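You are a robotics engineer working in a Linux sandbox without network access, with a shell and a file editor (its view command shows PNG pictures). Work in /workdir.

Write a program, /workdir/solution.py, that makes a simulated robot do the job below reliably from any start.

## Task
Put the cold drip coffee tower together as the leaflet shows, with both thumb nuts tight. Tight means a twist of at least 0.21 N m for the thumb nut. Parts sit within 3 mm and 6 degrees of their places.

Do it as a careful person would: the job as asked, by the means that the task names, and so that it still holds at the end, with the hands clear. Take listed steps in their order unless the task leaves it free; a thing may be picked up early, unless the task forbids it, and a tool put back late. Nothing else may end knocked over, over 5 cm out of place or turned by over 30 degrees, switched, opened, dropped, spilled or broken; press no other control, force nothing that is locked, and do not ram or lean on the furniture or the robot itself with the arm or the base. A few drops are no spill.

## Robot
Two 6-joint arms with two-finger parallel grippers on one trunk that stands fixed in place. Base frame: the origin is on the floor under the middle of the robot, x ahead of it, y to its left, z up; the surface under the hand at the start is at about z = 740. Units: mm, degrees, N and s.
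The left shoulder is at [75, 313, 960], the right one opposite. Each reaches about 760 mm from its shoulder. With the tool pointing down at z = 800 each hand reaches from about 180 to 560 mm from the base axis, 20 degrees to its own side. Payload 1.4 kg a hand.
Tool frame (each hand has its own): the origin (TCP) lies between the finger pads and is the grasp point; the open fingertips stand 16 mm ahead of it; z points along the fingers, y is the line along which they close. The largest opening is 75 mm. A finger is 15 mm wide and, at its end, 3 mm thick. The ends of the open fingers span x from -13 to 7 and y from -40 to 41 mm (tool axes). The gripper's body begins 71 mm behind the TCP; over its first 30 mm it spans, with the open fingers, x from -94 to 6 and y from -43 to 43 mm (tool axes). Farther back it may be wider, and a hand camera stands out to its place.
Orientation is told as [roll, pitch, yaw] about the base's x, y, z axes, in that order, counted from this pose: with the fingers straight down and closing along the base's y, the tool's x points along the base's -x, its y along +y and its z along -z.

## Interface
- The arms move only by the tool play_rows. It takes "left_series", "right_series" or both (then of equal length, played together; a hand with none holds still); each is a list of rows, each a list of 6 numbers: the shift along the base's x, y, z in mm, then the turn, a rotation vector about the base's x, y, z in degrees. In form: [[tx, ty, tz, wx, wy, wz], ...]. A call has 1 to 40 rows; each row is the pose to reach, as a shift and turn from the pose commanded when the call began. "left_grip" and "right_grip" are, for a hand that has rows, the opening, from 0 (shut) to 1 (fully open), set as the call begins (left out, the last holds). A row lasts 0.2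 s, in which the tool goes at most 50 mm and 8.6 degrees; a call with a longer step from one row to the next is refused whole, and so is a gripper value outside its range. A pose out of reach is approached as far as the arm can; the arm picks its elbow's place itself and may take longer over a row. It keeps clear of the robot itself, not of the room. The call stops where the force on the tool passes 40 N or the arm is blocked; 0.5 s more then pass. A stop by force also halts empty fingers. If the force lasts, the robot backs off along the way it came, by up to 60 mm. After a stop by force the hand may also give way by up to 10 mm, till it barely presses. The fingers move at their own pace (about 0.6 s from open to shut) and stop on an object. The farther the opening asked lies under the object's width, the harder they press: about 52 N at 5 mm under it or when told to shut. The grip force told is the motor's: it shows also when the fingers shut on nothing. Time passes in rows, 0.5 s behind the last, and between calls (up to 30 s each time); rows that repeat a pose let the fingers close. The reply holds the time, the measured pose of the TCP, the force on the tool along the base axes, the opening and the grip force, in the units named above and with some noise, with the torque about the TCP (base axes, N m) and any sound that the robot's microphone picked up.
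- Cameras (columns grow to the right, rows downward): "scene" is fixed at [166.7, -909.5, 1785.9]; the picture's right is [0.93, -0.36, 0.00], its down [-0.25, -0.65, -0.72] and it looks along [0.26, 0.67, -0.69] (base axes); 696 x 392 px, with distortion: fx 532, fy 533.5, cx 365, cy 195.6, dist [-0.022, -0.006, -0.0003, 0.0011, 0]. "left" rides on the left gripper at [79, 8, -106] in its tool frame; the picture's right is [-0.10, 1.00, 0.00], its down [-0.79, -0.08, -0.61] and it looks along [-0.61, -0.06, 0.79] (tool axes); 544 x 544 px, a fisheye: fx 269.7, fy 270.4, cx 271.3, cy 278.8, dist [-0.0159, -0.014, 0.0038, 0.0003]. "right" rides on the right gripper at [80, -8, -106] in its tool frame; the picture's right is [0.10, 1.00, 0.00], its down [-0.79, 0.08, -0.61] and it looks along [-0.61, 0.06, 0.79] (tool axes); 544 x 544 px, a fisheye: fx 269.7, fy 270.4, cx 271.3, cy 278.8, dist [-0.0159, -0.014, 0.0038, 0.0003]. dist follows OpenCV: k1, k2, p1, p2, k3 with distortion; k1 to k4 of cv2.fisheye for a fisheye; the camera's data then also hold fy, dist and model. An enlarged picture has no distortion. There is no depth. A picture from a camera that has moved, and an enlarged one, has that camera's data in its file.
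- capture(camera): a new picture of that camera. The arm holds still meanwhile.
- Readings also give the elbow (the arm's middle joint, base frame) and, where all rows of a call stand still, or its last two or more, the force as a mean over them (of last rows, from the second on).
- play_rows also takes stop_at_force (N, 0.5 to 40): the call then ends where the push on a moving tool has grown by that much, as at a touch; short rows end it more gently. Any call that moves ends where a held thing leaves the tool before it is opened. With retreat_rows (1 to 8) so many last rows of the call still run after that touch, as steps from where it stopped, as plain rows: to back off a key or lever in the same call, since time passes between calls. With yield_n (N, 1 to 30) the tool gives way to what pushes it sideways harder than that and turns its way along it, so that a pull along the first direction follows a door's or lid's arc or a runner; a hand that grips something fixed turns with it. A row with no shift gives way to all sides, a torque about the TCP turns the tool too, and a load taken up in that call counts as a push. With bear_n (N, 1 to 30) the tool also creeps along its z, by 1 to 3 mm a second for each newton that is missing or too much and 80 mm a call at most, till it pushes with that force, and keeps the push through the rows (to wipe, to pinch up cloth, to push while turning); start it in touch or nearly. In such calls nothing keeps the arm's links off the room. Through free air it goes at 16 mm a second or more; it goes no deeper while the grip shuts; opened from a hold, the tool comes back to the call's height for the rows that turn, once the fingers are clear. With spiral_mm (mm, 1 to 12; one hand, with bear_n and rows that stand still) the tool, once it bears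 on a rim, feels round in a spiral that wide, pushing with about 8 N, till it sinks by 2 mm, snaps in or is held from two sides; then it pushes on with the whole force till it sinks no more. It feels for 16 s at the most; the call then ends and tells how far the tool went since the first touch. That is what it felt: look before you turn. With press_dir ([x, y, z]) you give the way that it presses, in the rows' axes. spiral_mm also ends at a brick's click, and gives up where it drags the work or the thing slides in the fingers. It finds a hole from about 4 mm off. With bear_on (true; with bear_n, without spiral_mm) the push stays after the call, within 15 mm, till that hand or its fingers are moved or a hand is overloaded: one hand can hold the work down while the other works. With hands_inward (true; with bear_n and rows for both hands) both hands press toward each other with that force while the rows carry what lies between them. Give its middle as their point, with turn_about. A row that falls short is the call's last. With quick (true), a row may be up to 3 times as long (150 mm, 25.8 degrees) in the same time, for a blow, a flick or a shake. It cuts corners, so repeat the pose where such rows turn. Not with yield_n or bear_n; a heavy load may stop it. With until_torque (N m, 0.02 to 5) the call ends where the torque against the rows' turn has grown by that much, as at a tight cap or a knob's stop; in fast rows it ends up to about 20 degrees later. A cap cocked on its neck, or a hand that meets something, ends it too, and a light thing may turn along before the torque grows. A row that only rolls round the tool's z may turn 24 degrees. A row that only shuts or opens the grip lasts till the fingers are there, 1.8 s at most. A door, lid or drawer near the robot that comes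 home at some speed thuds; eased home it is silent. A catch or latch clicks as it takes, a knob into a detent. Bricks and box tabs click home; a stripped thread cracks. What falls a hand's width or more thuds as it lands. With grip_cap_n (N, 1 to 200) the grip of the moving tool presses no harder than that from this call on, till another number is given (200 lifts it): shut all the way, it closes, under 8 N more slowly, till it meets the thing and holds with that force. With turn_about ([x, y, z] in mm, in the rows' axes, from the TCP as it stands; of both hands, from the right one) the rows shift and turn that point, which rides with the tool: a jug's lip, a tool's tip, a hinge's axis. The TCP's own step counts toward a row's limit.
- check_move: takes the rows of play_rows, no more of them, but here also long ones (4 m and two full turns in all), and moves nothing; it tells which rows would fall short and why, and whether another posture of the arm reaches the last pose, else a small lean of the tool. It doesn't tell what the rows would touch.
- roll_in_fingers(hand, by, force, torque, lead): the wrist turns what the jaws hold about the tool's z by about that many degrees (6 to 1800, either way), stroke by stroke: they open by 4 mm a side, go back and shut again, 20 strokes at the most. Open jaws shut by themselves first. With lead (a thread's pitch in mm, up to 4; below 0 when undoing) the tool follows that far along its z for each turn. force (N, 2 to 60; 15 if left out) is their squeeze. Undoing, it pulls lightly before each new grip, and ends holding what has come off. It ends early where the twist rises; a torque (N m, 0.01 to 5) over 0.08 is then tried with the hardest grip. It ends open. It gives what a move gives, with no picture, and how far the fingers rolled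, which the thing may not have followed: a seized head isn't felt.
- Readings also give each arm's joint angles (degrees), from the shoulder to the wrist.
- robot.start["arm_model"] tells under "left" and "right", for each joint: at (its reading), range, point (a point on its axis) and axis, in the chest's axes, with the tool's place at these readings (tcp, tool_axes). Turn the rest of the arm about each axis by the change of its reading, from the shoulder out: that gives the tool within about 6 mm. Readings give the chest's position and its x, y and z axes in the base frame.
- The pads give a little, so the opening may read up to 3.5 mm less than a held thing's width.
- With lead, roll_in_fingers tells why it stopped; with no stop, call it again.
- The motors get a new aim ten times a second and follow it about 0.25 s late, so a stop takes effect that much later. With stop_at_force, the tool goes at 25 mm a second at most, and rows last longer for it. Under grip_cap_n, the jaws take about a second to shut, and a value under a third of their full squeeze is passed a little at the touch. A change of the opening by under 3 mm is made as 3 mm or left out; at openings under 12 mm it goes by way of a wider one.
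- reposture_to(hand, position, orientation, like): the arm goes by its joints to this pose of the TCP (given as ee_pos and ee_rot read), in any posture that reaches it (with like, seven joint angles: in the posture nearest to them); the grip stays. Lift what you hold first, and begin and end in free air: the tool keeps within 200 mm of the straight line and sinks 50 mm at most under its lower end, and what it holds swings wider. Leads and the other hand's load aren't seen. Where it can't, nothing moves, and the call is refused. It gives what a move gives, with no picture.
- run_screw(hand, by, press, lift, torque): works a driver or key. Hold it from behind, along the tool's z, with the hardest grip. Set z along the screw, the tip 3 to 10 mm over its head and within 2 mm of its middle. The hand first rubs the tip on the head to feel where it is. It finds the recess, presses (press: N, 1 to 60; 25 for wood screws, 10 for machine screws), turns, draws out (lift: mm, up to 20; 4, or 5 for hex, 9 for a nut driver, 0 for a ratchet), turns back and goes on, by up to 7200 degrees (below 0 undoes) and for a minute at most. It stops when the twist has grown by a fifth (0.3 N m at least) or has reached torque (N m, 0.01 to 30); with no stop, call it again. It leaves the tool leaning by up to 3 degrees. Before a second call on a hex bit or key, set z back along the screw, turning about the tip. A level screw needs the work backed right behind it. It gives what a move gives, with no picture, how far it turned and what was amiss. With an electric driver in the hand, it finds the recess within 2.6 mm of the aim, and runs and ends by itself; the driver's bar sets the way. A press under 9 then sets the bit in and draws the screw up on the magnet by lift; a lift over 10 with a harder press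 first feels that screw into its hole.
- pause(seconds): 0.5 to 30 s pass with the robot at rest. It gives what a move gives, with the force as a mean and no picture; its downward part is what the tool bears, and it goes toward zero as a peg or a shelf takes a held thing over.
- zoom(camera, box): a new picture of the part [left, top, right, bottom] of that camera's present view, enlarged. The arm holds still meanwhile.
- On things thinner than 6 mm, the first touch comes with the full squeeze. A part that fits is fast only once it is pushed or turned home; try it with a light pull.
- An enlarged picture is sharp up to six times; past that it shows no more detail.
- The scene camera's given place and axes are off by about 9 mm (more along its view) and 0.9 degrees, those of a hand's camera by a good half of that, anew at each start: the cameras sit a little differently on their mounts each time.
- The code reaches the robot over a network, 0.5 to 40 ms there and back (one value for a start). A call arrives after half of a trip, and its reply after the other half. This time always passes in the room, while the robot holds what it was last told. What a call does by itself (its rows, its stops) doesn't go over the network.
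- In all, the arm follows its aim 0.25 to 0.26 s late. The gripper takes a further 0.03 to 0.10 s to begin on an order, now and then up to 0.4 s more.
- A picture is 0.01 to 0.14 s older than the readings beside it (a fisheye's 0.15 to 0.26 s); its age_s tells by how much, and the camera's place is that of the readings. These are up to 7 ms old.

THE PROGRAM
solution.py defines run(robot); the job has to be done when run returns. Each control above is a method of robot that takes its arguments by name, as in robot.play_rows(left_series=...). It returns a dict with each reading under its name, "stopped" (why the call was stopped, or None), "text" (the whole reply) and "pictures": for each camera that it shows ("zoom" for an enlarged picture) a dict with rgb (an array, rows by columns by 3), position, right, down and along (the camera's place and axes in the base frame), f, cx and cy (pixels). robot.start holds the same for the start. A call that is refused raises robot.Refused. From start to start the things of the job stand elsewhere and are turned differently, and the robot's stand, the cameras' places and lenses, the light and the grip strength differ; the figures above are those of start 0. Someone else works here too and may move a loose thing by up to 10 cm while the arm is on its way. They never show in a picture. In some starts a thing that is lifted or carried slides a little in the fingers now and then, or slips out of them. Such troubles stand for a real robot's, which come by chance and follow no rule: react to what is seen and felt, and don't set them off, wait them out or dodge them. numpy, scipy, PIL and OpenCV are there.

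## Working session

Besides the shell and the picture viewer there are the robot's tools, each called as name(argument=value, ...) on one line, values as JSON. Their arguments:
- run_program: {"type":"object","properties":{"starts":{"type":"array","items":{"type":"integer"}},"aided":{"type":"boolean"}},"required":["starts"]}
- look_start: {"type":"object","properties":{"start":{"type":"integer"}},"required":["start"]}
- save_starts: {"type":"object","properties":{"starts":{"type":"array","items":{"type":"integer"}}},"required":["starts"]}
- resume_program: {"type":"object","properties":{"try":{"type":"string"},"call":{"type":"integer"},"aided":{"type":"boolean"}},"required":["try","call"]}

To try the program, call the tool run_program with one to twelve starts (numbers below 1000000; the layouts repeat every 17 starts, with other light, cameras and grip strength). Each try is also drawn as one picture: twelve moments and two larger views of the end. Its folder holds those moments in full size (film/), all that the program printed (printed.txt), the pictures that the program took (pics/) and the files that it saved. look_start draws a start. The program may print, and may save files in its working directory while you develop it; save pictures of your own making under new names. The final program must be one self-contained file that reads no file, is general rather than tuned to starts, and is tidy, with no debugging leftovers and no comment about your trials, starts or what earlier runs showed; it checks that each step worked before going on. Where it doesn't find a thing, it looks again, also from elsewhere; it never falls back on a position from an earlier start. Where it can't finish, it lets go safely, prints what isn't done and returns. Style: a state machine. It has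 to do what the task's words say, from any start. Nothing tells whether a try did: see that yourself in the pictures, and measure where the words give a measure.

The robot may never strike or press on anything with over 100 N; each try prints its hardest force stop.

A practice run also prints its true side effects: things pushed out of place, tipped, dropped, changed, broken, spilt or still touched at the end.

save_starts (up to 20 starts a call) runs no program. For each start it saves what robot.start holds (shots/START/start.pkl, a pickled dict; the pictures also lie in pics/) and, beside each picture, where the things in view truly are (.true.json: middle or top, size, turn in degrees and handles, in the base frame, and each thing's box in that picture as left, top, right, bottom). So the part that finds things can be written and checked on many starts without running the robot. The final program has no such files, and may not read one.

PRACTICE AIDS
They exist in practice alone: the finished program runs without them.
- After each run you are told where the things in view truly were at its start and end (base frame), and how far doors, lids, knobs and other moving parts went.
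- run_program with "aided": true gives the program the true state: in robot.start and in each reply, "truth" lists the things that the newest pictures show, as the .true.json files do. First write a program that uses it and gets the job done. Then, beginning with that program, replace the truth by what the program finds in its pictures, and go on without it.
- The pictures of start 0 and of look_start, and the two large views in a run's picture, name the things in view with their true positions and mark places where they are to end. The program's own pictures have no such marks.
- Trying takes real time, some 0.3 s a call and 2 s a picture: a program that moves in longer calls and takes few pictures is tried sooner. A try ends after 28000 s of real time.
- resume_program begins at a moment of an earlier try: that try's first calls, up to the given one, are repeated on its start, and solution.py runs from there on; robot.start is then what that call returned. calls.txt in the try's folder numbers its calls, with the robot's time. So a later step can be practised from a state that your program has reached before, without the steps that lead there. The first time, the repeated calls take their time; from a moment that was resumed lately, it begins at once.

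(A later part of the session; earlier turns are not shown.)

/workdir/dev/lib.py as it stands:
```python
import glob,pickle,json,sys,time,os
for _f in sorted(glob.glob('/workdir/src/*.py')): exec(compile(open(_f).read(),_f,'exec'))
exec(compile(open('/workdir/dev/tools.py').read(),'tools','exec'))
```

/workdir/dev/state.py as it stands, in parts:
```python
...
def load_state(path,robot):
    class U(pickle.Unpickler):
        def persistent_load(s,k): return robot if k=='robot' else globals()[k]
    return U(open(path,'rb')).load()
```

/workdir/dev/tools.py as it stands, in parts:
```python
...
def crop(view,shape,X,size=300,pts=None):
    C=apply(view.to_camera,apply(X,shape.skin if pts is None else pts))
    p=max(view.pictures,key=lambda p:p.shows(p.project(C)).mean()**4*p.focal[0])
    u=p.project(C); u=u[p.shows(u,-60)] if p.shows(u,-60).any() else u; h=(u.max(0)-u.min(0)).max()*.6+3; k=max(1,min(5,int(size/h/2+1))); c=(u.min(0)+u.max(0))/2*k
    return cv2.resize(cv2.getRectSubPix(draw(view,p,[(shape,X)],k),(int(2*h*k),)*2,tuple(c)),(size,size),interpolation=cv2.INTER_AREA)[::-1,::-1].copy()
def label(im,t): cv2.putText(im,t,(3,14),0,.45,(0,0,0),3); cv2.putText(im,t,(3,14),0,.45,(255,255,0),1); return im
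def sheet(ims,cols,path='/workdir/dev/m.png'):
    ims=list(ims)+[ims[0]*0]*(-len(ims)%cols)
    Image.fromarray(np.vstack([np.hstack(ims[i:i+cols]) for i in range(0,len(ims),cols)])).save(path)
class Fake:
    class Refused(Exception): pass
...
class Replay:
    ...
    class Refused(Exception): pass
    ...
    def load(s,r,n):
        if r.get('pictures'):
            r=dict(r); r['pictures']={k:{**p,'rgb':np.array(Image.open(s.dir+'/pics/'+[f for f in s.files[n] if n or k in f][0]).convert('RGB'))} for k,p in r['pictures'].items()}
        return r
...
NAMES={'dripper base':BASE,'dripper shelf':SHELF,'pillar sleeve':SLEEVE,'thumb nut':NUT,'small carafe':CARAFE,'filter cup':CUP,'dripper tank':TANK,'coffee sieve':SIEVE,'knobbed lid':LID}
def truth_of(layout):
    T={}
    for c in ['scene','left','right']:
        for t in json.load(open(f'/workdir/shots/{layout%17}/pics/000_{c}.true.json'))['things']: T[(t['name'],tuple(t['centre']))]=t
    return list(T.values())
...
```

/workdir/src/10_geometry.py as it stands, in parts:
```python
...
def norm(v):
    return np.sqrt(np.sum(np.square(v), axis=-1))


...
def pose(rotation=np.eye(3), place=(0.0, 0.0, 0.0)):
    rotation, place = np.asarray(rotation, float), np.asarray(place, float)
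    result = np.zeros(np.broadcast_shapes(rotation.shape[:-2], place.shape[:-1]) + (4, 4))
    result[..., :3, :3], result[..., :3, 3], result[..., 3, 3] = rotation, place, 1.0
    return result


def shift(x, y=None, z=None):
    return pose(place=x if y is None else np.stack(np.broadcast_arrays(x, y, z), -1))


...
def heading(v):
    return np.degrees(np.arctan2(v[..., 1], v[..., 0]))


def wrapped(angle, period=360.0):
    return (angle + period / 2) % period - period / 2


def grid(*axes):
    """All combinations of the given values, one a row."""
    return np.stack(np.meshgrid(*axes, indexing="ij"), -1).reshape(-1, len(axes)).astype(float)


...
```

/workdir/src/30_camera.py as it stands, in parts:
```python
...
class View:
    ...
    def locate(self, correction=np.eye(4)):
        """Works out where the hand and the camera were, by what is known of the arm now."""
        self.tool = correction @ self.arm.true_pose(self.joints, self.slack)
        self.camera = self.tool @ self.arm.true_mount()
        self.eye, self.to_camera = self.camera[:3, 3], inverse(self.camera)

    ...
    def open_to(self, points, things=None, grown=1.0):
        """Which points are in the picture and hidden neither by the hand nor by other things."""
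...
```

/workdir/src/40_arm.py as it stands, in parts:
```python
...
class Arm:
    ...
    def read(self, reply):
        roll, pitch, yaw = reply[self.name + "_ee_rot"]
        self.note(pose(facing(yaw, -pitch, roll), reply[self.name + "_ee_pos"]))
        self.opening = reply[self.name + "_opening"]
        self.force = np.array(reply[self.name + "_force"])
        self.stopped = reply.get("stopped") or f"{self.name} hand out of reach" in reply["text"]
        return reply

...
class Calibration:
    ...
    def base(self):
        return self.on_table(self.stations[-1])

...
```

run_program(starts=[19])

```text
start 19: the program ran to its end; ended at 33 s after 86 calls; force stops 0; side effects: none; picture: runs/030_start19/film.png
truly, at the start (base frame, mm): dripper base middle [476.0, -4.0, 853.0], turned 2.0 degrees; pillar sleeve middle [447.0, 330.0, 791.0], turned -86.0 degrees; pillar sleeve middle [468.0, -272.0, 791.0], turned -91.0 degrees; dripper shelf middle [664.0, 305.0, 754.0], turned -66.0 degrees; pillar sleeve middle [453.0, 260.0, 791.0], turned -86.0 degrees; pillar sleeve middle [470.0, -202.0, 791.0], turned -91.0 degrees; dripper shelf middle [537.0, 166.0, 754.0], turned 88.0 degrees; small carafe middle [531.0, -115.0, 781.0], turned -10.0 degrees; filter cup middle [746.0, -234.0, 766.0], turned -76.0 degrees; coffee sieve middle [429.0, -327.0, 769.0], turned -176.0 degrees; dripper tank middle [697.0, -131.0, 789.0], turned 62.0 degrees; knobbed lid middle [572.0, -225.0, 763.0], turned -99.0 degrees; thumb nut middle [516.0, 401.0, 748.0], turned 78.0 degrees; thumb nut middle [445.0, -151.0, 756.0], turned 7.0 degrees; dripper frame board middle [552.0, 267.0, 753.0], turned -86.0 degrees; tea towel middle [152.0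, -800.0, 880.0], its own corners [[-63.0, -642.0, 880.0], [-66.0, -942.0, 881.0], [357.0, -951.0, 880.0], [360.0, -651.0, 880.0]], 100% lying open
truly, at the end (base frame, mm): dripper base middle [476.0, -4.0, 853.0], turned 2.0 degrees; pillar sleeve middle [447.0, 330.0, 791.0], turned -86.0 degrees; pillar sleeve middle [468.0, -272.0, 791.0], turned -91.0 degrees; dripper shelf middle [664.0, 305.0, 754.0], turned -66.0 degrees; pillar sleeve middle [453.0, 260.0, 791.0], turned -86.0 degrees; pillar sleeve middle [470.0, -202.0, 791.0], turned -91.0 degrees; dripper shelf middle [537.0, 166.0, 754.0], turned 88.0 degrees; small carafe middle [531.0, -115.0, 781.0], turned -10.0 degrees; filter cup middle [746.0, -234.0, 766.0], turned -76.0 degrees; coffee sieve middle [429.0, -327.0, 769.0], turned -176.0 degrees; dripper tank middle [697.0, -131.0, 789.0], turned 62.0 degrees; knobbed lid middle [572.0, -225.0, 763.0], turned -99.0 degrees; thumb nut middle [516.0, 401.0, 748.0], turned 78.0 degrees; thumb nut middle [445.0, -151.0, 756.0], turned 7.0 degrees; dripper frame board middle [552.0, 267.0, 753.0], turned -86.0 degrees; dripper cup board middle [570.0, -205.0, 753.0], turned -91.0 degrees
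```

run_program(starts=[20,21,22,25,27,29,30,31,33])

```text
start 20: the program ran to its end; ended at 31 s after 88 calls; force stops 0; side effects: none; picture: runs/031_start20/film.png
truly, at the start (base frame, mm): dripper base middle [489.0, -52.0, 853.0], turned -95.0 degrees; pillar sleeve middle [388.0, 255.0, 791.0], turned -90.0 degrees; pillar sleeve middle [430.0, -384.0, 791.0], turned -92.0 degrees; dripper shelf middle [609.0, 274.0, 754.0], turned 86.0 degrees; pillar sleeve middle [388.0, 185.0, 791.0], turned -90.0 degrees; pillar sleeve middle [432.0, -314.0, 791.0], turned -92.0 degrees; dripper shelf middle [488.0, 186.0, 754.0], turned -91.0 degrees; small carafe middle [524.0, -252.0, 781.0], turned -92.0 degrees; filter cup middle [634.0, -409.0, 776.0], turned -48.0 degrees; coffee sieve middle [572.0, -318.0, 772.0], turned -92.0 degrees; dripper tank middle [656.0, -264.0, 789.0], turned 23.0 degrees; knobbed lid middle [527.0, -397.0, 763.0], turned -158.0 degrees; thumb nut middle [605.0, 63.0, 753.0], turned 4.0 degrees; thumb nut middle [500.0, -316.0, 756.0], turned 23.0 degrees; dripper frame board middle [488.0, 186.0, 753.0], turned -90.0 degrees; dripper cup board middle [532.0, -317.0, 753.0], turned -92.0 degrees
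truly, at the end (base frame, mm): dripper base middle [489.0, -52.0, 853.0], turned -95.0 degrees; pillar sleeve middle [388.0, 255.0, 791.0], turned -90.0 degrees; pillar sleeve middle [430.0, -384.0, 791.0], turned -92.0 degrees; dripper shelf middle [609.0, 274.0, 754.0], turned 86.0 degrees; pillar sleeve middle [388.0, 185.0, 791.0], turned -90.0 degrees; pillar sleeve middle [432.0, -314.0, 791.0], turned -92.0 degrees; dripper shelf middle [488.0, 186.0, 754.0], turned -91.0 degrees; small carafe middle [524.0, -252.0, 781.0], turned -92.0 degrees; filter cup middle [634.0, -409.0, 776.0], turned -48.0 degrees; coffee sieve middle [572.0, -318.0, 772.0], turned -92.0 degrees; dripper tank middle [656.0, -264.0, 789.0], turned 23.0 degrees; knobbed lid middle [527.0, -397.0, 763.0], turned -158.0 degrees; thumb nut middle [605.0, 63.0, 753.0], turned 4.0 degrees; thumb nut middle [500.0, -316.0, 756.0], turned 23.0 degrees; dripper cup board middle [532.0, -317.0, 753.0], turned -92.0 degrees; dripper frame board middle [488.0, 186.0, 753.0], turned -90.0 degrees

start 21: the program ran to its end; ended at 30 s after 86 calls; force stops 0; side effects: none; picture: runs/031_start21/film.png
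truly, at the start (base frame, mm): dripper base middle [499.0, 115.0, 853.0], turned -15.0 degrees; pillar sleeve middle [408.0, 392.0, 791.0], turned -79.0 degrees; pillar sleeve middle [428.0, -243.0, 791.0], turned -90.0 degrees; dripper shelf middle [613.0, 362.0, 754.0], turned -77.0 degrees; pillar sleeve middle [422.0, 324.0, 791.0], turned -79.0 degrees; pillar sleeve middle [428.0, -173.0, 791.0], turned -90.0 degrees; dripper shelf middle [520.0, 343.0, 754.0], turned -80.0 degrees; small carafe middle [508.0, -80.0, 781.0], turned -72.0 degrees; filter cup middle [649.0, -219.0, 776.0], turned -162.0 degrees; coffee sieve middle [568.0, -173.0, 772.0], turned -90.0 degrees; dripper tank middle [648.0, -97.0, 789.0], turned -31.0 degrees; knobbed lid middle [498.0, -274.0, 763.0], turned 75.0 degrees; thumb nut middle [388.0, 259.0, 751.0], turned 151.0 degrees; thumb nut middle [372.0, -27.0, 748.0], turned -120.0 degrees; dripper frame board middle [520.0, 343.0, 753.0], turned -79.0 degrees; dripper cup board middle [528.0, -173.0, 753.0], turned -90.0 degrees
truly, at the end (base frame, mm): dripper base middle [499.0, 115.0, 853.0], turned -15.0 degrees; pillar sleeve middle [408.0, 392.0, 791.0], turned -79.0 degrees; pillar sleeve middle [428.0, -243.0, 791.0], turned -90.0 degrees; dripper shelf middle [613.0, 362.0, 754.0], turned -77.0 degrees; pillar sleeve middle [422.0, 324.0, 791.0], turned -79.0 degrees; pillar sleeve middle [428.0, -173.0, 791.0], turned -90.0 degrees; dripper shelf middle [520.0, 343.0, 754.0], turned -80.0 degrees; small carafe middle [508.0, -80.0, 781.0], turned -72.0 degrees; filter cup middle [649.0, -219.0, 776.0], turned -162.0 degrees; coffee sieve middle [568.0, -173.0, 772.0], turned -90.0 degrees; dripper tank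 middle [648.0, -97.0, 789.0], turned -31.0 degrees; knobbed lid middle [498.0, -274.0, 763.0], turned 75.0 degrees; thumb nut middle [388.0, 259.0, 751.0], turned 151.0 degrees; thumb nut middle [372.0, -27.0, 748.0], turned -120.0 degrees; dripper frame board middle [520.0, 343.0, 753.0], turned -79.0 degrees; dripper cup board middle [528.0, -173.0, 753.0], turned -90.0 degrees

start 22: the program ran to its end; ended at 32 s after 86 calls; force stops 0; side effects: none; picture: runs/031_start22/film.png
truly, at the start (base frame, mm): dripper base middle [462.0, -70.0, 853.0], turned 98.0 degrees; pillar sleeve middle [418.0, 247.0, 791.0], turned -92.0 degrees; pillar sleeve middle [420.0, -370.0, 791.0], turned -90.0 degrees; dripper shelf middle [663.0, 246.0, 753.0], turned -27.0 degrees; pillar sleeve middle [415.0, 177.0, 791.0], turned -92.0 degrees; pillar sleeve middle [420.0, -300.0, 791.0], turned -90.0 degrees; dripper shelf middle [515.0, 173.0, 754.0], turned -93.0 degrees; small carafe middle [510.0, -235.0, 781.0], turned -90.0 degrees; filter cup middle [643.0, -453.0, 766.0], turned 18.0 degrees; coffee sieve middle [560.0, -300.0, 772.0], turned -90.0 degrees; dripper tank middle [692.0, -266.0, 781.0], turned 125.0 degrees; knobbed lid middle [523.0, -417.0, 762.0], turned -114.0 degrees; thumb nut middle [385.0, 136.0, 756.0], turned 24.0 degrees; thumb nut middle [391.0, -421.0, 751.0], turned -13.0 degrees; dripper cup board middle [520.0, -300.0, 753.0], turned -90.0 degrees
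truly, at the end (base frame, mm): dripper base middle [462.0, -70.0, 853.0], turned 98.0 degrees; pillar sleeve middle [418.0, 247.0, 791.0], turned -92.0 degrees; pillar sleeve middle [420.0, -370.0, 791.0], turned -90.0 degrees; dripper shelf middle [663.0, 246.0, 753.0], turned -27.0 degrees; pillar sleeve middle [415.0, 177.0, 791.0], turned -92.0 degrees; pillar sleeve middle [420.0, -300.0, 791.0], turned -90.0 degrees; dripper shelf middle [515.0, 173.0, 754.0], turned -93.0 degrees; small carafe middle [510.0, -235.0, 781.0], turned -90.0 degrees; filter cup middle [643.0, -453.0, 766.0], turned 18.0 degrees; coffee sieve middle [560.0, -300.0, 772.0], turned -90.0 degrees; dripper tank middle [692.0, -266.0, 781.0], turned 125.0 degrees; knobbed lid middle [523.0, -417.0, 762.0], turned -114.0 degrees; thumb nut middle [385.0, 136.0, 756.0], turned 24.0 degrees; thumb nut middle [391.0, -421.0, 751.0], turned -13.0 degrees; dripper cup board middle [520.0, -300.0, 753.0], turned -90.0 degrees; dripper frame board middle [515.0, 173.0, 753.0], turned -92.0 degrees

start 25: the program ran to its end; ended at 32 s after 86 calls; force stops 0; side effects: none; picture: runs/031_start25/film.png
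truly, at the start (base frame, mm): dripper base middle [486.0, -161.0, 853.0], turned -89.0 degrees; pillar sleeve middle [403.0, 178.0, 791.0], turned -94.0 degrees; pillar sleeve middle [424.0, -481.0, 791.0], turned -87.0 degrees; dripper shelf middle [623.0, 57.0, 754.0], turned -101.0 degrees; pillar sleeve middle [399.0, 108.0, 791.0], turned -94.0 degrees; pillar sleeve middle [420.0, -412.0, 791.0], turned -87.0 degrees; dripper shelf middle [521.0, 149.0, 754.0], turned 82.0 degrees; small carafe middle [507.0, -342.0, 781.0], turned -87.0 degrees; filter cup middle [341.0, -326.0, 766.0], turned -151.0 degrees; coffee sieve middle [504.0, -436.0, 772.0], turned 23.0 degrees; dripper tank middle [695.0, -363.0, 773.0], turned 102.0 degrees; knobbed lid middle [516.0, -525.0, 762.0], turned 39.0 degrees; thumb nut middle [422.0, 8.0, 756.0], turned -87.0 degrees; thumb nut middle [576.0, -325.0, 756.0], turned 86.0 degrees; dripper frame board middle [498.0, 101.0, 753.0], turned -94.0 degrees; dripper cup board middle [520.0, -407.0, 753.0], turned -87.0 degrees
truly, at the end (base frame, mm): dripper base middle [486.0, -161.0, 853.0], turned -89.0 degrees; pillar sleeve middle [403.0, 178.0, 791.0], turned -94.0 degrees; pillar sleeve middle [424.0, -481.0, 791.0], turned -87.0 degrees; dripper shelf middle [623.0, 57.0, 754.0], turned -101.0 degrees; pillar sleeve middle [399.0, 108.0, 791.0], turned -94.0 degrees; pillar sleeve middle [420.0, -412.0, 791.0], turned -87.0 degrees; dripper shelf middle [521.0, 149.0, 754.0], turned 82.0 degrees; small carafe middle [507.0, -342.0, 781.0], turned -87.0 degrees; filter cup middle [341.0, -326.0, 766.0], turned -151.0 degrees; coffee sieve middle [504.0, -436.0, 772.0], turned 23.0 degrees; dripper tank middle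 [695.0, -363.0, 773.0], turned 102.0 degrees; knobbed lid middle [516.0, -525.0, 762.0], turned 39.0 degrees; thumb nut middle [422.0, 8.0, 756.0], turned -87.0 degrees; thumb nut middle [576.0, -325.0, 756.0], turned 86.0 degrees; dripper cup board middle [520.0, -407.0, 753.0], turned -87.0 degrees; dripper frame board middle [498.0, 101.0, 753.0], turned -94.0 degrees

start 27: the program ran to its end; ended at 33 s after 87 calls; force stops 0; side effects: none; picture: runs/031_start27/film.png
truly, at the start (base frame, mm): dripper base middle [471.0, -251.0, 853.0], turned 12.0 degrees; pillar sleeve middle [431.0, 70.0, 791.0], turned -91.0 degrees; pillar sleeve middle [430.0, -585.0, 791.0], turned -78.0 degrees; dripper shelf middle [657.0, 90.0, 754.0], turned -132.0 degrees; pillar sleeve middle [430.0, 0.0, 791.0], turned -91.0 degrees; pillar sleeve middle [416.0, -517.0, 791.0], turned -78.0 degrees; dripper shelf middle [530.0, -2.0, 754.0], turned -92.0 degrees; small carafe middle [497.0, -372.0, 778.0], turned -154.0 degrees; filter cup middle [624.0, -579.0, 776.0], turned 119.0 degrees; coffee sieve middle [398.0, -391.0, 768.0], turned 65.0 degrees; dripper tank middle [626.0, -456.0, 789.0], turned -121.0 degrees; knobbed lid middle [529.0, -611.0, 763.0], turned -7.0 degrees; thumb nut middle [372.0, -50.0, 748.0], turned 52.0 degrees; thumb nut middle [477.0, -495.0, 756.0], turned -25.0 degrees; dripper cup board middle [514.0, -497.0, 753.0], turned -78.0 degrees
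truly, at the end (base frame, mm): dripper base middle [471.0, -251.0, 853.0], turned 12.0 degrees; pillar sleeve middle [431.0, 70.0, 791.0], turned -91.0 degrees; pillar sleeve middle [430.0, -585.0, 791.0], turned -78.0 degrees; dripper shelf middle [657.0, 90.0, 754.0], turned -132.0 degrees; pillar sleeve middle [430.0, 0.0, 791.0], turned -91.0 degrees; pillar sleeve middle [416.0, -517.0, 791.0], turned -78.0 degrees; dripper shelf middle [530.0, -2.0, 754.0], turned -92.0 degrees; small carafe middle [497.0, -372.0, 778.0], turned -154.0 degrees; filter cup middle [624.0, -579.0, 776.0], turned 119.0 degrees; coffee sieve middle [398.0, -391.0, 768.0], turned 65.0 degrees; dripper tank middle [626.0, -456.0, 789.0], turned -121.0 degrees; knobbed lid middle [529.0, -611.0, 763.0], turned -7.0 degrees; thumb nut middle [372.0, -50.0, 748.0], turned 52.0 degrees; thumb nut middle [477.0, -495.0, 756.0], turned -25.0 degrees; dripper cup board middle [514.0, -497.0, 753.0], turned -78.0 degrees

start 29: the program ran to its end; ended at 30 s after 86 calls; force stops 0; side effects: none; picture: runs/031_start29/film.png
truly, at the start (base frame, mm): dripper base middle [480.0, 85.0, 853.0], turned -14.0 degrees; pillar sleeve middle [471.0, 374.0, 791.0], turned -91.0 degrees; pillar sleeve middle [437.0, -216.0, 791.0], turned -96.0 degrees; dripper shelf middle [655.0, 238.0, 754.0], turned 94.0 degrees; pillar sleeve middle [470.0, 304.0, 791.0], turned -91.0 degrees; pillar sleeve middle [444.0, -146.0, 791.0], turned -96.0 degrees; dripper shelf middle [570.0, 302.0, 754.0], turned -92.0 degrees; small carafe middle [553.0, -85.0, 781.0], turned 112.0 degrees; filter cup middle [645.0, -174.0, 776.0], turned 170.0 degrees; coffee sieve middle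 [673.0, -72.0, 772.0], turned 170.0 degrees; dripper tank middle [606.0, -247.0, 789.0], turned -11.0 degrees; knobbed lid middle [486.0, -271.0, 761.0], turned -95.0 degrees; thumb nut middle [420.0, 256.0, 753.0], turned 85.0 degrees; thumb nut middle [489.0, -33.0, 752.0], turned -127.0 degrees; dripper frame board middle [570.0, 302.0, 753.0], turned -91.0 degrees; tea towel middle [152.0, -750.0, 880.0], its own corners [[-63.0, -592.0, 880.0], [-66.0, -892.0, 881.0], [357.0, -901.0, 880.0], [359.0, -601.0, 880.0]], 100% lying open
truly, at the end (base frame, mm): dripper base middle [480.0, 85.0, 853.0], turned -14.0 degrees; pillar sleeve middle [471.0, 374.0, 791.0], turned -91.0 degrees; pillar sleeve middle [437.0, -216.0, 791.0], turned -96.0 degrees; dripper shelf middle [655.0, 238.0, 754.0], turned 94.0 degrees; pillar sleeve middle [470.0, 304.0, 791.0], turned -91.0 degrees; pillar sleeve middle [444.0, -146.0, 791.0], turned -96.0 degrees; dripper shelf middle [570.0, 302.0, 754.0], turned -92.0 degrees; small carafe middle [553.0, -85.0, 781.0], turned 112.0 degrees; filter cup middle [645.0, -174.0, 776.0], turned 170.0 degrees; coffee sieve middle [673.0, -72.0, 772.0], turned 170.0 degrees; dripper tank middle [606.0, -247.0, 789.0], turned -11.0 degrees; knobbed lid middle [486.0, -271.0, 761.0], turned -95.0 degrees; thumb nut middle [420.0, 256.0, 753.0], turned 85.0 degrees; thumb nut middle [489.0, -33.0, 752.0], turned -127.0 degrees; dripper frame board middle [570.0, 302.0, 753.0], turned -91.0 degrees; dripper cup board middle [543.0, -156.0, 753.0], turned -96.0 degrees

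start 30: the program ran to its end; ended at 33 s after 85 calls; force stops 0; side effects: none; picture: runs/031_start30/film.png
truly, at the start (base frame, mm): dripper base middle [470.0, -62.0, 853.0], turned 83.0 degrees; pillar sleeve middle [397.0, 264.0, 791.0], turned -81.0 degrees; pillar sleeve middle [420.0, -370.0, 791.0], turned -90.0 degrees; dripper shelf middle [601.0, 226.0, 754.0], turned -79.0 degrees; pillar sleeve middle [408.0, 195.0, 791.0], turned -81.0 degrees; pillar sleeve middle [420.0, -300.0, 791.0], turned -90.0 degrees; dripper shelf middle [507.0, 211.0, 754.0], turned -82.0 degrees; small carafe middle [510.0, -235.0, 781.0], turned -90.0 degrees; filter cup middle [601.0, -392.0, 776.0], turned 25.0 degrees; coffee sieve middle [560.0, -300.0, 772.0], turned -90.0 degrees; dripper tank middle [620.0, -88.0, 768.0], turned 152.0 degrees; knobbed lid middle [518.0, -402.0, 763.0], turned 101.0 degrees; thumb nut middle [453.0, 126.0, 756.0], turned 144.0 degrees; thumb nut middle [493.0, -295.0, 756.0], turned -34.0 degrees; dripper frame board middle [507.0, 211.0, 753.0], turned -81.0 degrees; dripper cup board middle [520.0, -300.0, 753.0], turned -90.0 degrees
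truly, at the end (base frame, mm): dripper base middle [470.0, -62.0, 853.0], turned 83.0 degrees; pillar sleeve middle [397.0, 264.0, 791.0], turned -81.0 degrees; pillar sleeve middle [420.0, -370.0, 791.0], turned -90.0 degrees; dripper shelf middle [601.0, 226.0, 754.0], turned -79.0 degrees; pillar sleeve middle [408.0, 195.0, 791.0], turned -81.0 degrees; pillar sleeve middle [420.0, -300.0, 791.0], turned -90.0 degrees; dripper shelf middle [507.0, 211.0, 754.0], turned -82.0 degrees; small carafe middle [510.0, -235.0, 781.0], turned -90.0 degrees; filter cup middle [601.0, -392.0, 776.0], turned 25.0 degrees; coffee sieve middle [560.0, -300.0, 772.0], turned -90.0 degrees; dripper tank middle [620.0, -88.0, 768.0], turned 152.0 degrees; knobbed lid middle [518.0, -402.0, 763.0], turned 101.0 degrees; thumb nut middle [453.0, 126.0, 756.0], turned 144.0 degrees; thumb nut middle [493.0, -295.0, 756.0], turned -34.0 degrees; dripper cup board middle [520.0, -300.0, 753.0], turned -90.0 degrees; dripper frame board middle [507.0, 211.0, 753.0], turned -81.0 degrees

start 31: the program ran to its end; ended at 30 s after 88 calls; force stops 0; side effects: none; picture: runs/031_start31/film.png
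truly, at the start (base frame, mm): dripper base middle [478.0, -218.0, 853.0], turned -178.0 degrees; pillar sleeve middle [477.0, 123.0, 791.0], turned -103.0 degrees; pillar sleeve middle [470.0, -520.0, 791.0], turned -90.0 degrees; dripper shelf middle [669.0, -33.0, 754.0], turned -88.0 degrees; pillar sleeve middle [462.0, 55.0, 791.0], turned -103.0 degrees; pillar sleeve middle [470.0, -450.0, 791.0], turned -90.0 degrees; dripper shelf middle [539.0, 94.0, 754.0], turned 87.0 degrees; small carafe middle [560.0, -385.0, 781.0], turned -90.0 degrees; filter cup middle [684.0, -519.0, 776.0], turned 67.0 degrees; coffee sieve middle [466.0, -351.0, 772.0], turned -109.0 degrees; dripper tank middle [686.0, -263.0, 768.0], turned -5.0 degrees; knobbed lid middle [560.0, -576.0, 760.0], turned 140.0 degrees; thumb nut middle [421.0, 16.0, 756.0], turned -165.0 degrees; thumb nut middle [525.0, -451.0, 756.0], turned -14.0 degrees; dripper cup board middle [570.0, -450.0, 753.0], turned -90.0 degrees
truly, at the end (base frame, mm): dripper base middle [478.0, -218.0, 853.0], turned -178.0 degrees; pillar sleeve middle [477.0, 123.0, 791.0], turned -103.0 degrees; pillar sleeve middle [470.0, -520.0, 791.0], turned -90.0 degrees; dripper shelf middle [669.0, -33.0, 754.0], turned -88.0 degrees; pillar sleeve middle [462.0, 55.0, 791.0], turned -103.0 degrees; pillar sleeve middle [470.0, -450.0, 791.0], turned -90.0 degrees; dripper shelf middle [539.0, 94.0, 754.0], turned 87.0 degrees; small carafe middle [560.0, -385.0, 781.0], turned -90.0 degrees; filter cup middle [684.0, -519.0, 776.0], turned 67.0 degrees; coffee sieve middle [466.0, -351.0, 772.0], turned -109.0 degrees; dripper tank middle [686.0, -263.0, 768.0], turned -5.0 degrees; knobbed lid middle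 [560.0, -576.0, 760.0], turned 140.0 degrees; thumb nut middle [421.0, 16.0, 756.0], turned -165.0 degrees; thumb nut middle [525.0, -451.0, 756.0], turned -14.0 degrees; dripper cup board middle [570.0, -450.0, 753.0], turned -90.0 degrees

start 33: the program ran to its end; ended at 33 s after 87 calls; force stops 0; side effects: none; picture: runs/031_start33/film.png
truly, at the start (base frame, mm): dripper base middle [430.0, 44.0, 853.0], turned -83.0 degrees; pillar sleeve middle [420.0, 350.0, 791.0], turned -90.0 degrees; pillar sleeve middle [420.0, -270.0, 791.0], turned -90.0 degrees; dripper shelf middle [626.0, 173.0, 754.0], turned -84.0 degrees; pillar sleeve middle [420.0, 280.0, 791.0], turned -90.0 degrees; pillar sleeve middle [420.0, -200.0, 791.0], turned -90.0 degrees; dripper shelf middle [496.0, 402.0, 753.0], turned -89.0 degrees; small carafe middle [490.0, -122.0, 781.0], turned 144.0 degrees; filter cup middle [697.0, -266.0, 766.0], turned -95.0 degrees; coffee sieve middle [440.0, -324.0, 769.0], turned 86.0 degrees; dripper tank middle [599.0, -165.0, 789.0], turned 21.0 degrees; knobbed lid middle [552.0, -265.0, 763.0], turned 4.0 degrees; thumb nut middle [449.0, 237.0, 756.0], turned -53.0 degrees; thumb nut middle [484.0, -196.0, 756.0], turned -105.0 degrees; dripper frame board middle [520.0, 280.0, 753.0], turned -90.0 degrees; dripper cup board middle [520.0, -200.0, 753.0], turned -90.0 degrees
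truly, at the end (base frame, mm): dripper base middle [430.0, 44.0, 853.0], turned -83.0 degrees; pillar sleeve middle [420.0, 350.0, 791.0], turned -90.0 degrees; pillar sleeve middle [420.0, -270.0, 791.0], turned -90.0 degrees; dripper shelf middle [626.0, 173.0, 754.0], turned -84.0 degrees; pillar sleeve middle [420.0, 280.0, 791.0], turned -90.0 degrees; pillar sleeve middle [420.0, -200.0, 791.0], turned -90.0 degrees; dripper shelf middle [496.0, 402.0, 753.0], turned -89.0 degrees; small carafe middle [490.0, -122.0, 781.0], turned 144.0 degrees; filter cup middle [697.0, -266.0, 766.0], turned -95.0 degrees; coffee sieve middle [440.0, -324.0, 769.0], turned 86.0 degrees; dripper tank middle [599.0, -165.0, 789.0], turned 21.0 degrees; knobbed lid middle [552.0, -265.0, 763.0], turned 4.0 degrees; thumb nut middle [449.0, 237.0, 756.0], turned -53.0 degrees; thumb nut middle [484.0, -196.0, 756.0], turned -105.0 degrees; dripper frame board middle [520.0, 280.0, 753.0], turned -90.0 degrees; dripper cup board middle [520.0, -200.0, 753.0], turned -90.0 degrees
```

```bash
cd /workdir
cat > dev/sv.py <<'E'
import zlib
SURVEYS={int(d.split('start')[1].split('/')[0]):os.path.dirname(d) for d in sorted(glob.glob('/workdir/runs/*/survey.pkl'))}
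def load_survey(n):
    d=SURVEYS[n]; rb=Fake(None)
    def zoom(**k): raise rb.Refused()
    rb.zoom=zoom
    room,eyes,views=load_state(d+'/survey.pkl',rb); ims={}
    for f in glob.glob(d+'/pics/*.png'):
        a=np.array(Image.open(f).convert('RGB')); ims[zlib.crc32(a.tobytes())]=a
    for v in views:
        for p in v.pictures: p.rgb=ims[p.rgb]
        v.locate()
    return room,eyes,views
E
cat > /tmp/p.py <<'E'
exec(open('dev/lib.py').read()); exec(open('dev/sv.py').read())
ims=[]
for n in SURVEYS:
    room,eyes,views=load_survey(n); T=truth_of(n); tb=[t for t in T if t['name']=='dripper base'][0]
    off=eyes.base.pose[:3,3]-[*tb['centre'][:2],740]; print(n,len(eyes.calibration.sightings),off[:2].round(1),round(wrapped(heading(eyes.base.pose[:3,0])-tb['yaw'],180),1),[(t['centre'],t['size'],t['yaw'],t.get('tilt')) for t in T if t['name']=='leaflet'][:n<23])
    for t in T:
        if t['name'] in NAMES and t.get('tilt',0)>8:
            c=np.array(t['centre'])+off; vs=sorted([v for i,v in enumerate(views) if i%4],key=lambda v:norm(v.eye-c)+1e3*(not v.open_to(c[None],[])[0]))
            S=NAMES[t['name']]; v=vs[0]; dr=draw; draw=lambda v,p,it,k:dr(v,p,[],k)
            ims.append(label(crop(v,S,shift(c),146,grid(*[[-1,1]]*3)*S.radius*.75),f"{n} {S.name[-6:]} {t['tilt']}")); draw=dr
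sheet(ims,9)
E
python3 /tmp/p.py
```

```text
19 6 [3.4 5.2] 1.3 []
20 6 [4.1 3.9] 0.5 []
21 6 [ 0.3 -9.5] -1.0 []
22 6 [-0.5  5.9] 1.4 []
25 6 [ 7.2 -5.4] -1.2 []
27 6 [9.  1.3] -0.0 []
29 6 [-2.5  7.5] 0.7 []
30 5 [3.6 8.2] 2.0 []
31 6 [-10.1 -11.5] -2.1 []
33 6 [-8.7 -3.2] -0.6 []
```

View /workdir/dev/m.png

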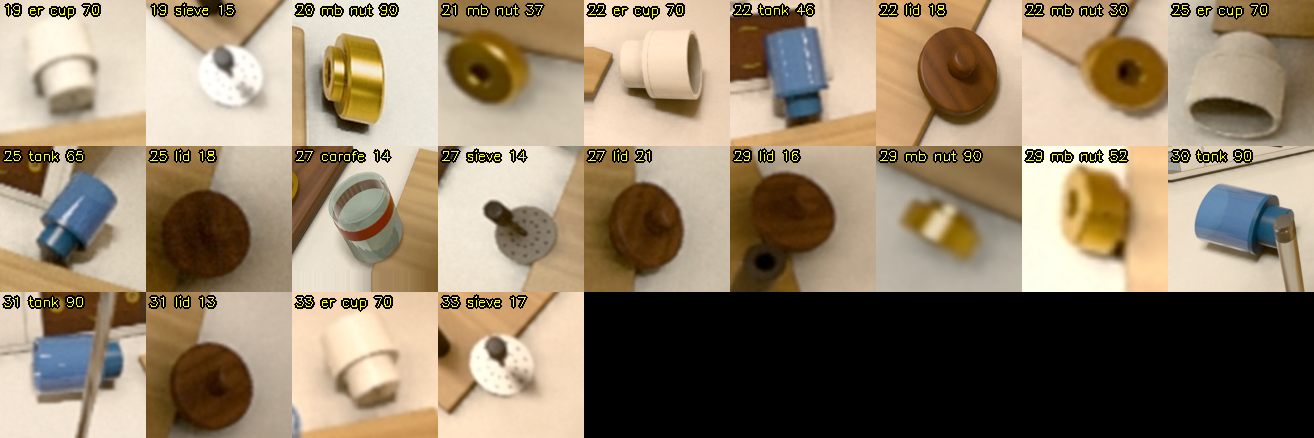

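```bash
cd /workdir; python3 - <<'E'
from PIL import Image
import glob
fs=[sorted(glob.glob(f'runs/{r}/film/*'))[0] for r in ('030_start19','031_start29','031_start27','031_start22')]
im=Image.new('RGB',(1200,676))
for i,f in enumerate(fs): im.paste(Image.open(f).resize((600,338)),(i%2*600,i//2*338))
im.save('dev/m.png')
E
grep -ho '"name": "[^"]*"' shots/*/pics/*.true.json | sort | uniq -c; python3 - <<'E'
import pickle,glob
s,c=pickle.load(open('/workdir/runs/029_start0/calls.pkl','rb'))
print([t for n,k,r in c if not isinstance(r,str) for t in r.get('truth',[]) if t['name']=='leaflet'][:1])
E
```

```text
     51 "name": "coffee sieve"
     51 "name": "dripper base"
     42 "name": "dripper cup board"
     39 "name": "dripper frame board"
    102 "name": "dripper shelf"
     51 "name": "dripper tank"
     51 "name": "filter cup"
     51 "name": "knobbed lid"
    204 "name": "pillar sleeve"
     51 "name": "small carafe"
     12 "name": "tea towel"
    102 "name": "thumb nut"
[{'name': 'leaflet', 'centre': [871.0, -90.0, 873.0], 'size': [420.0, 193.0, 265.0], 'yaw': -93.0, 'tilt': 0, 'foot_top_z': [740.0, 1005.0]}]
```

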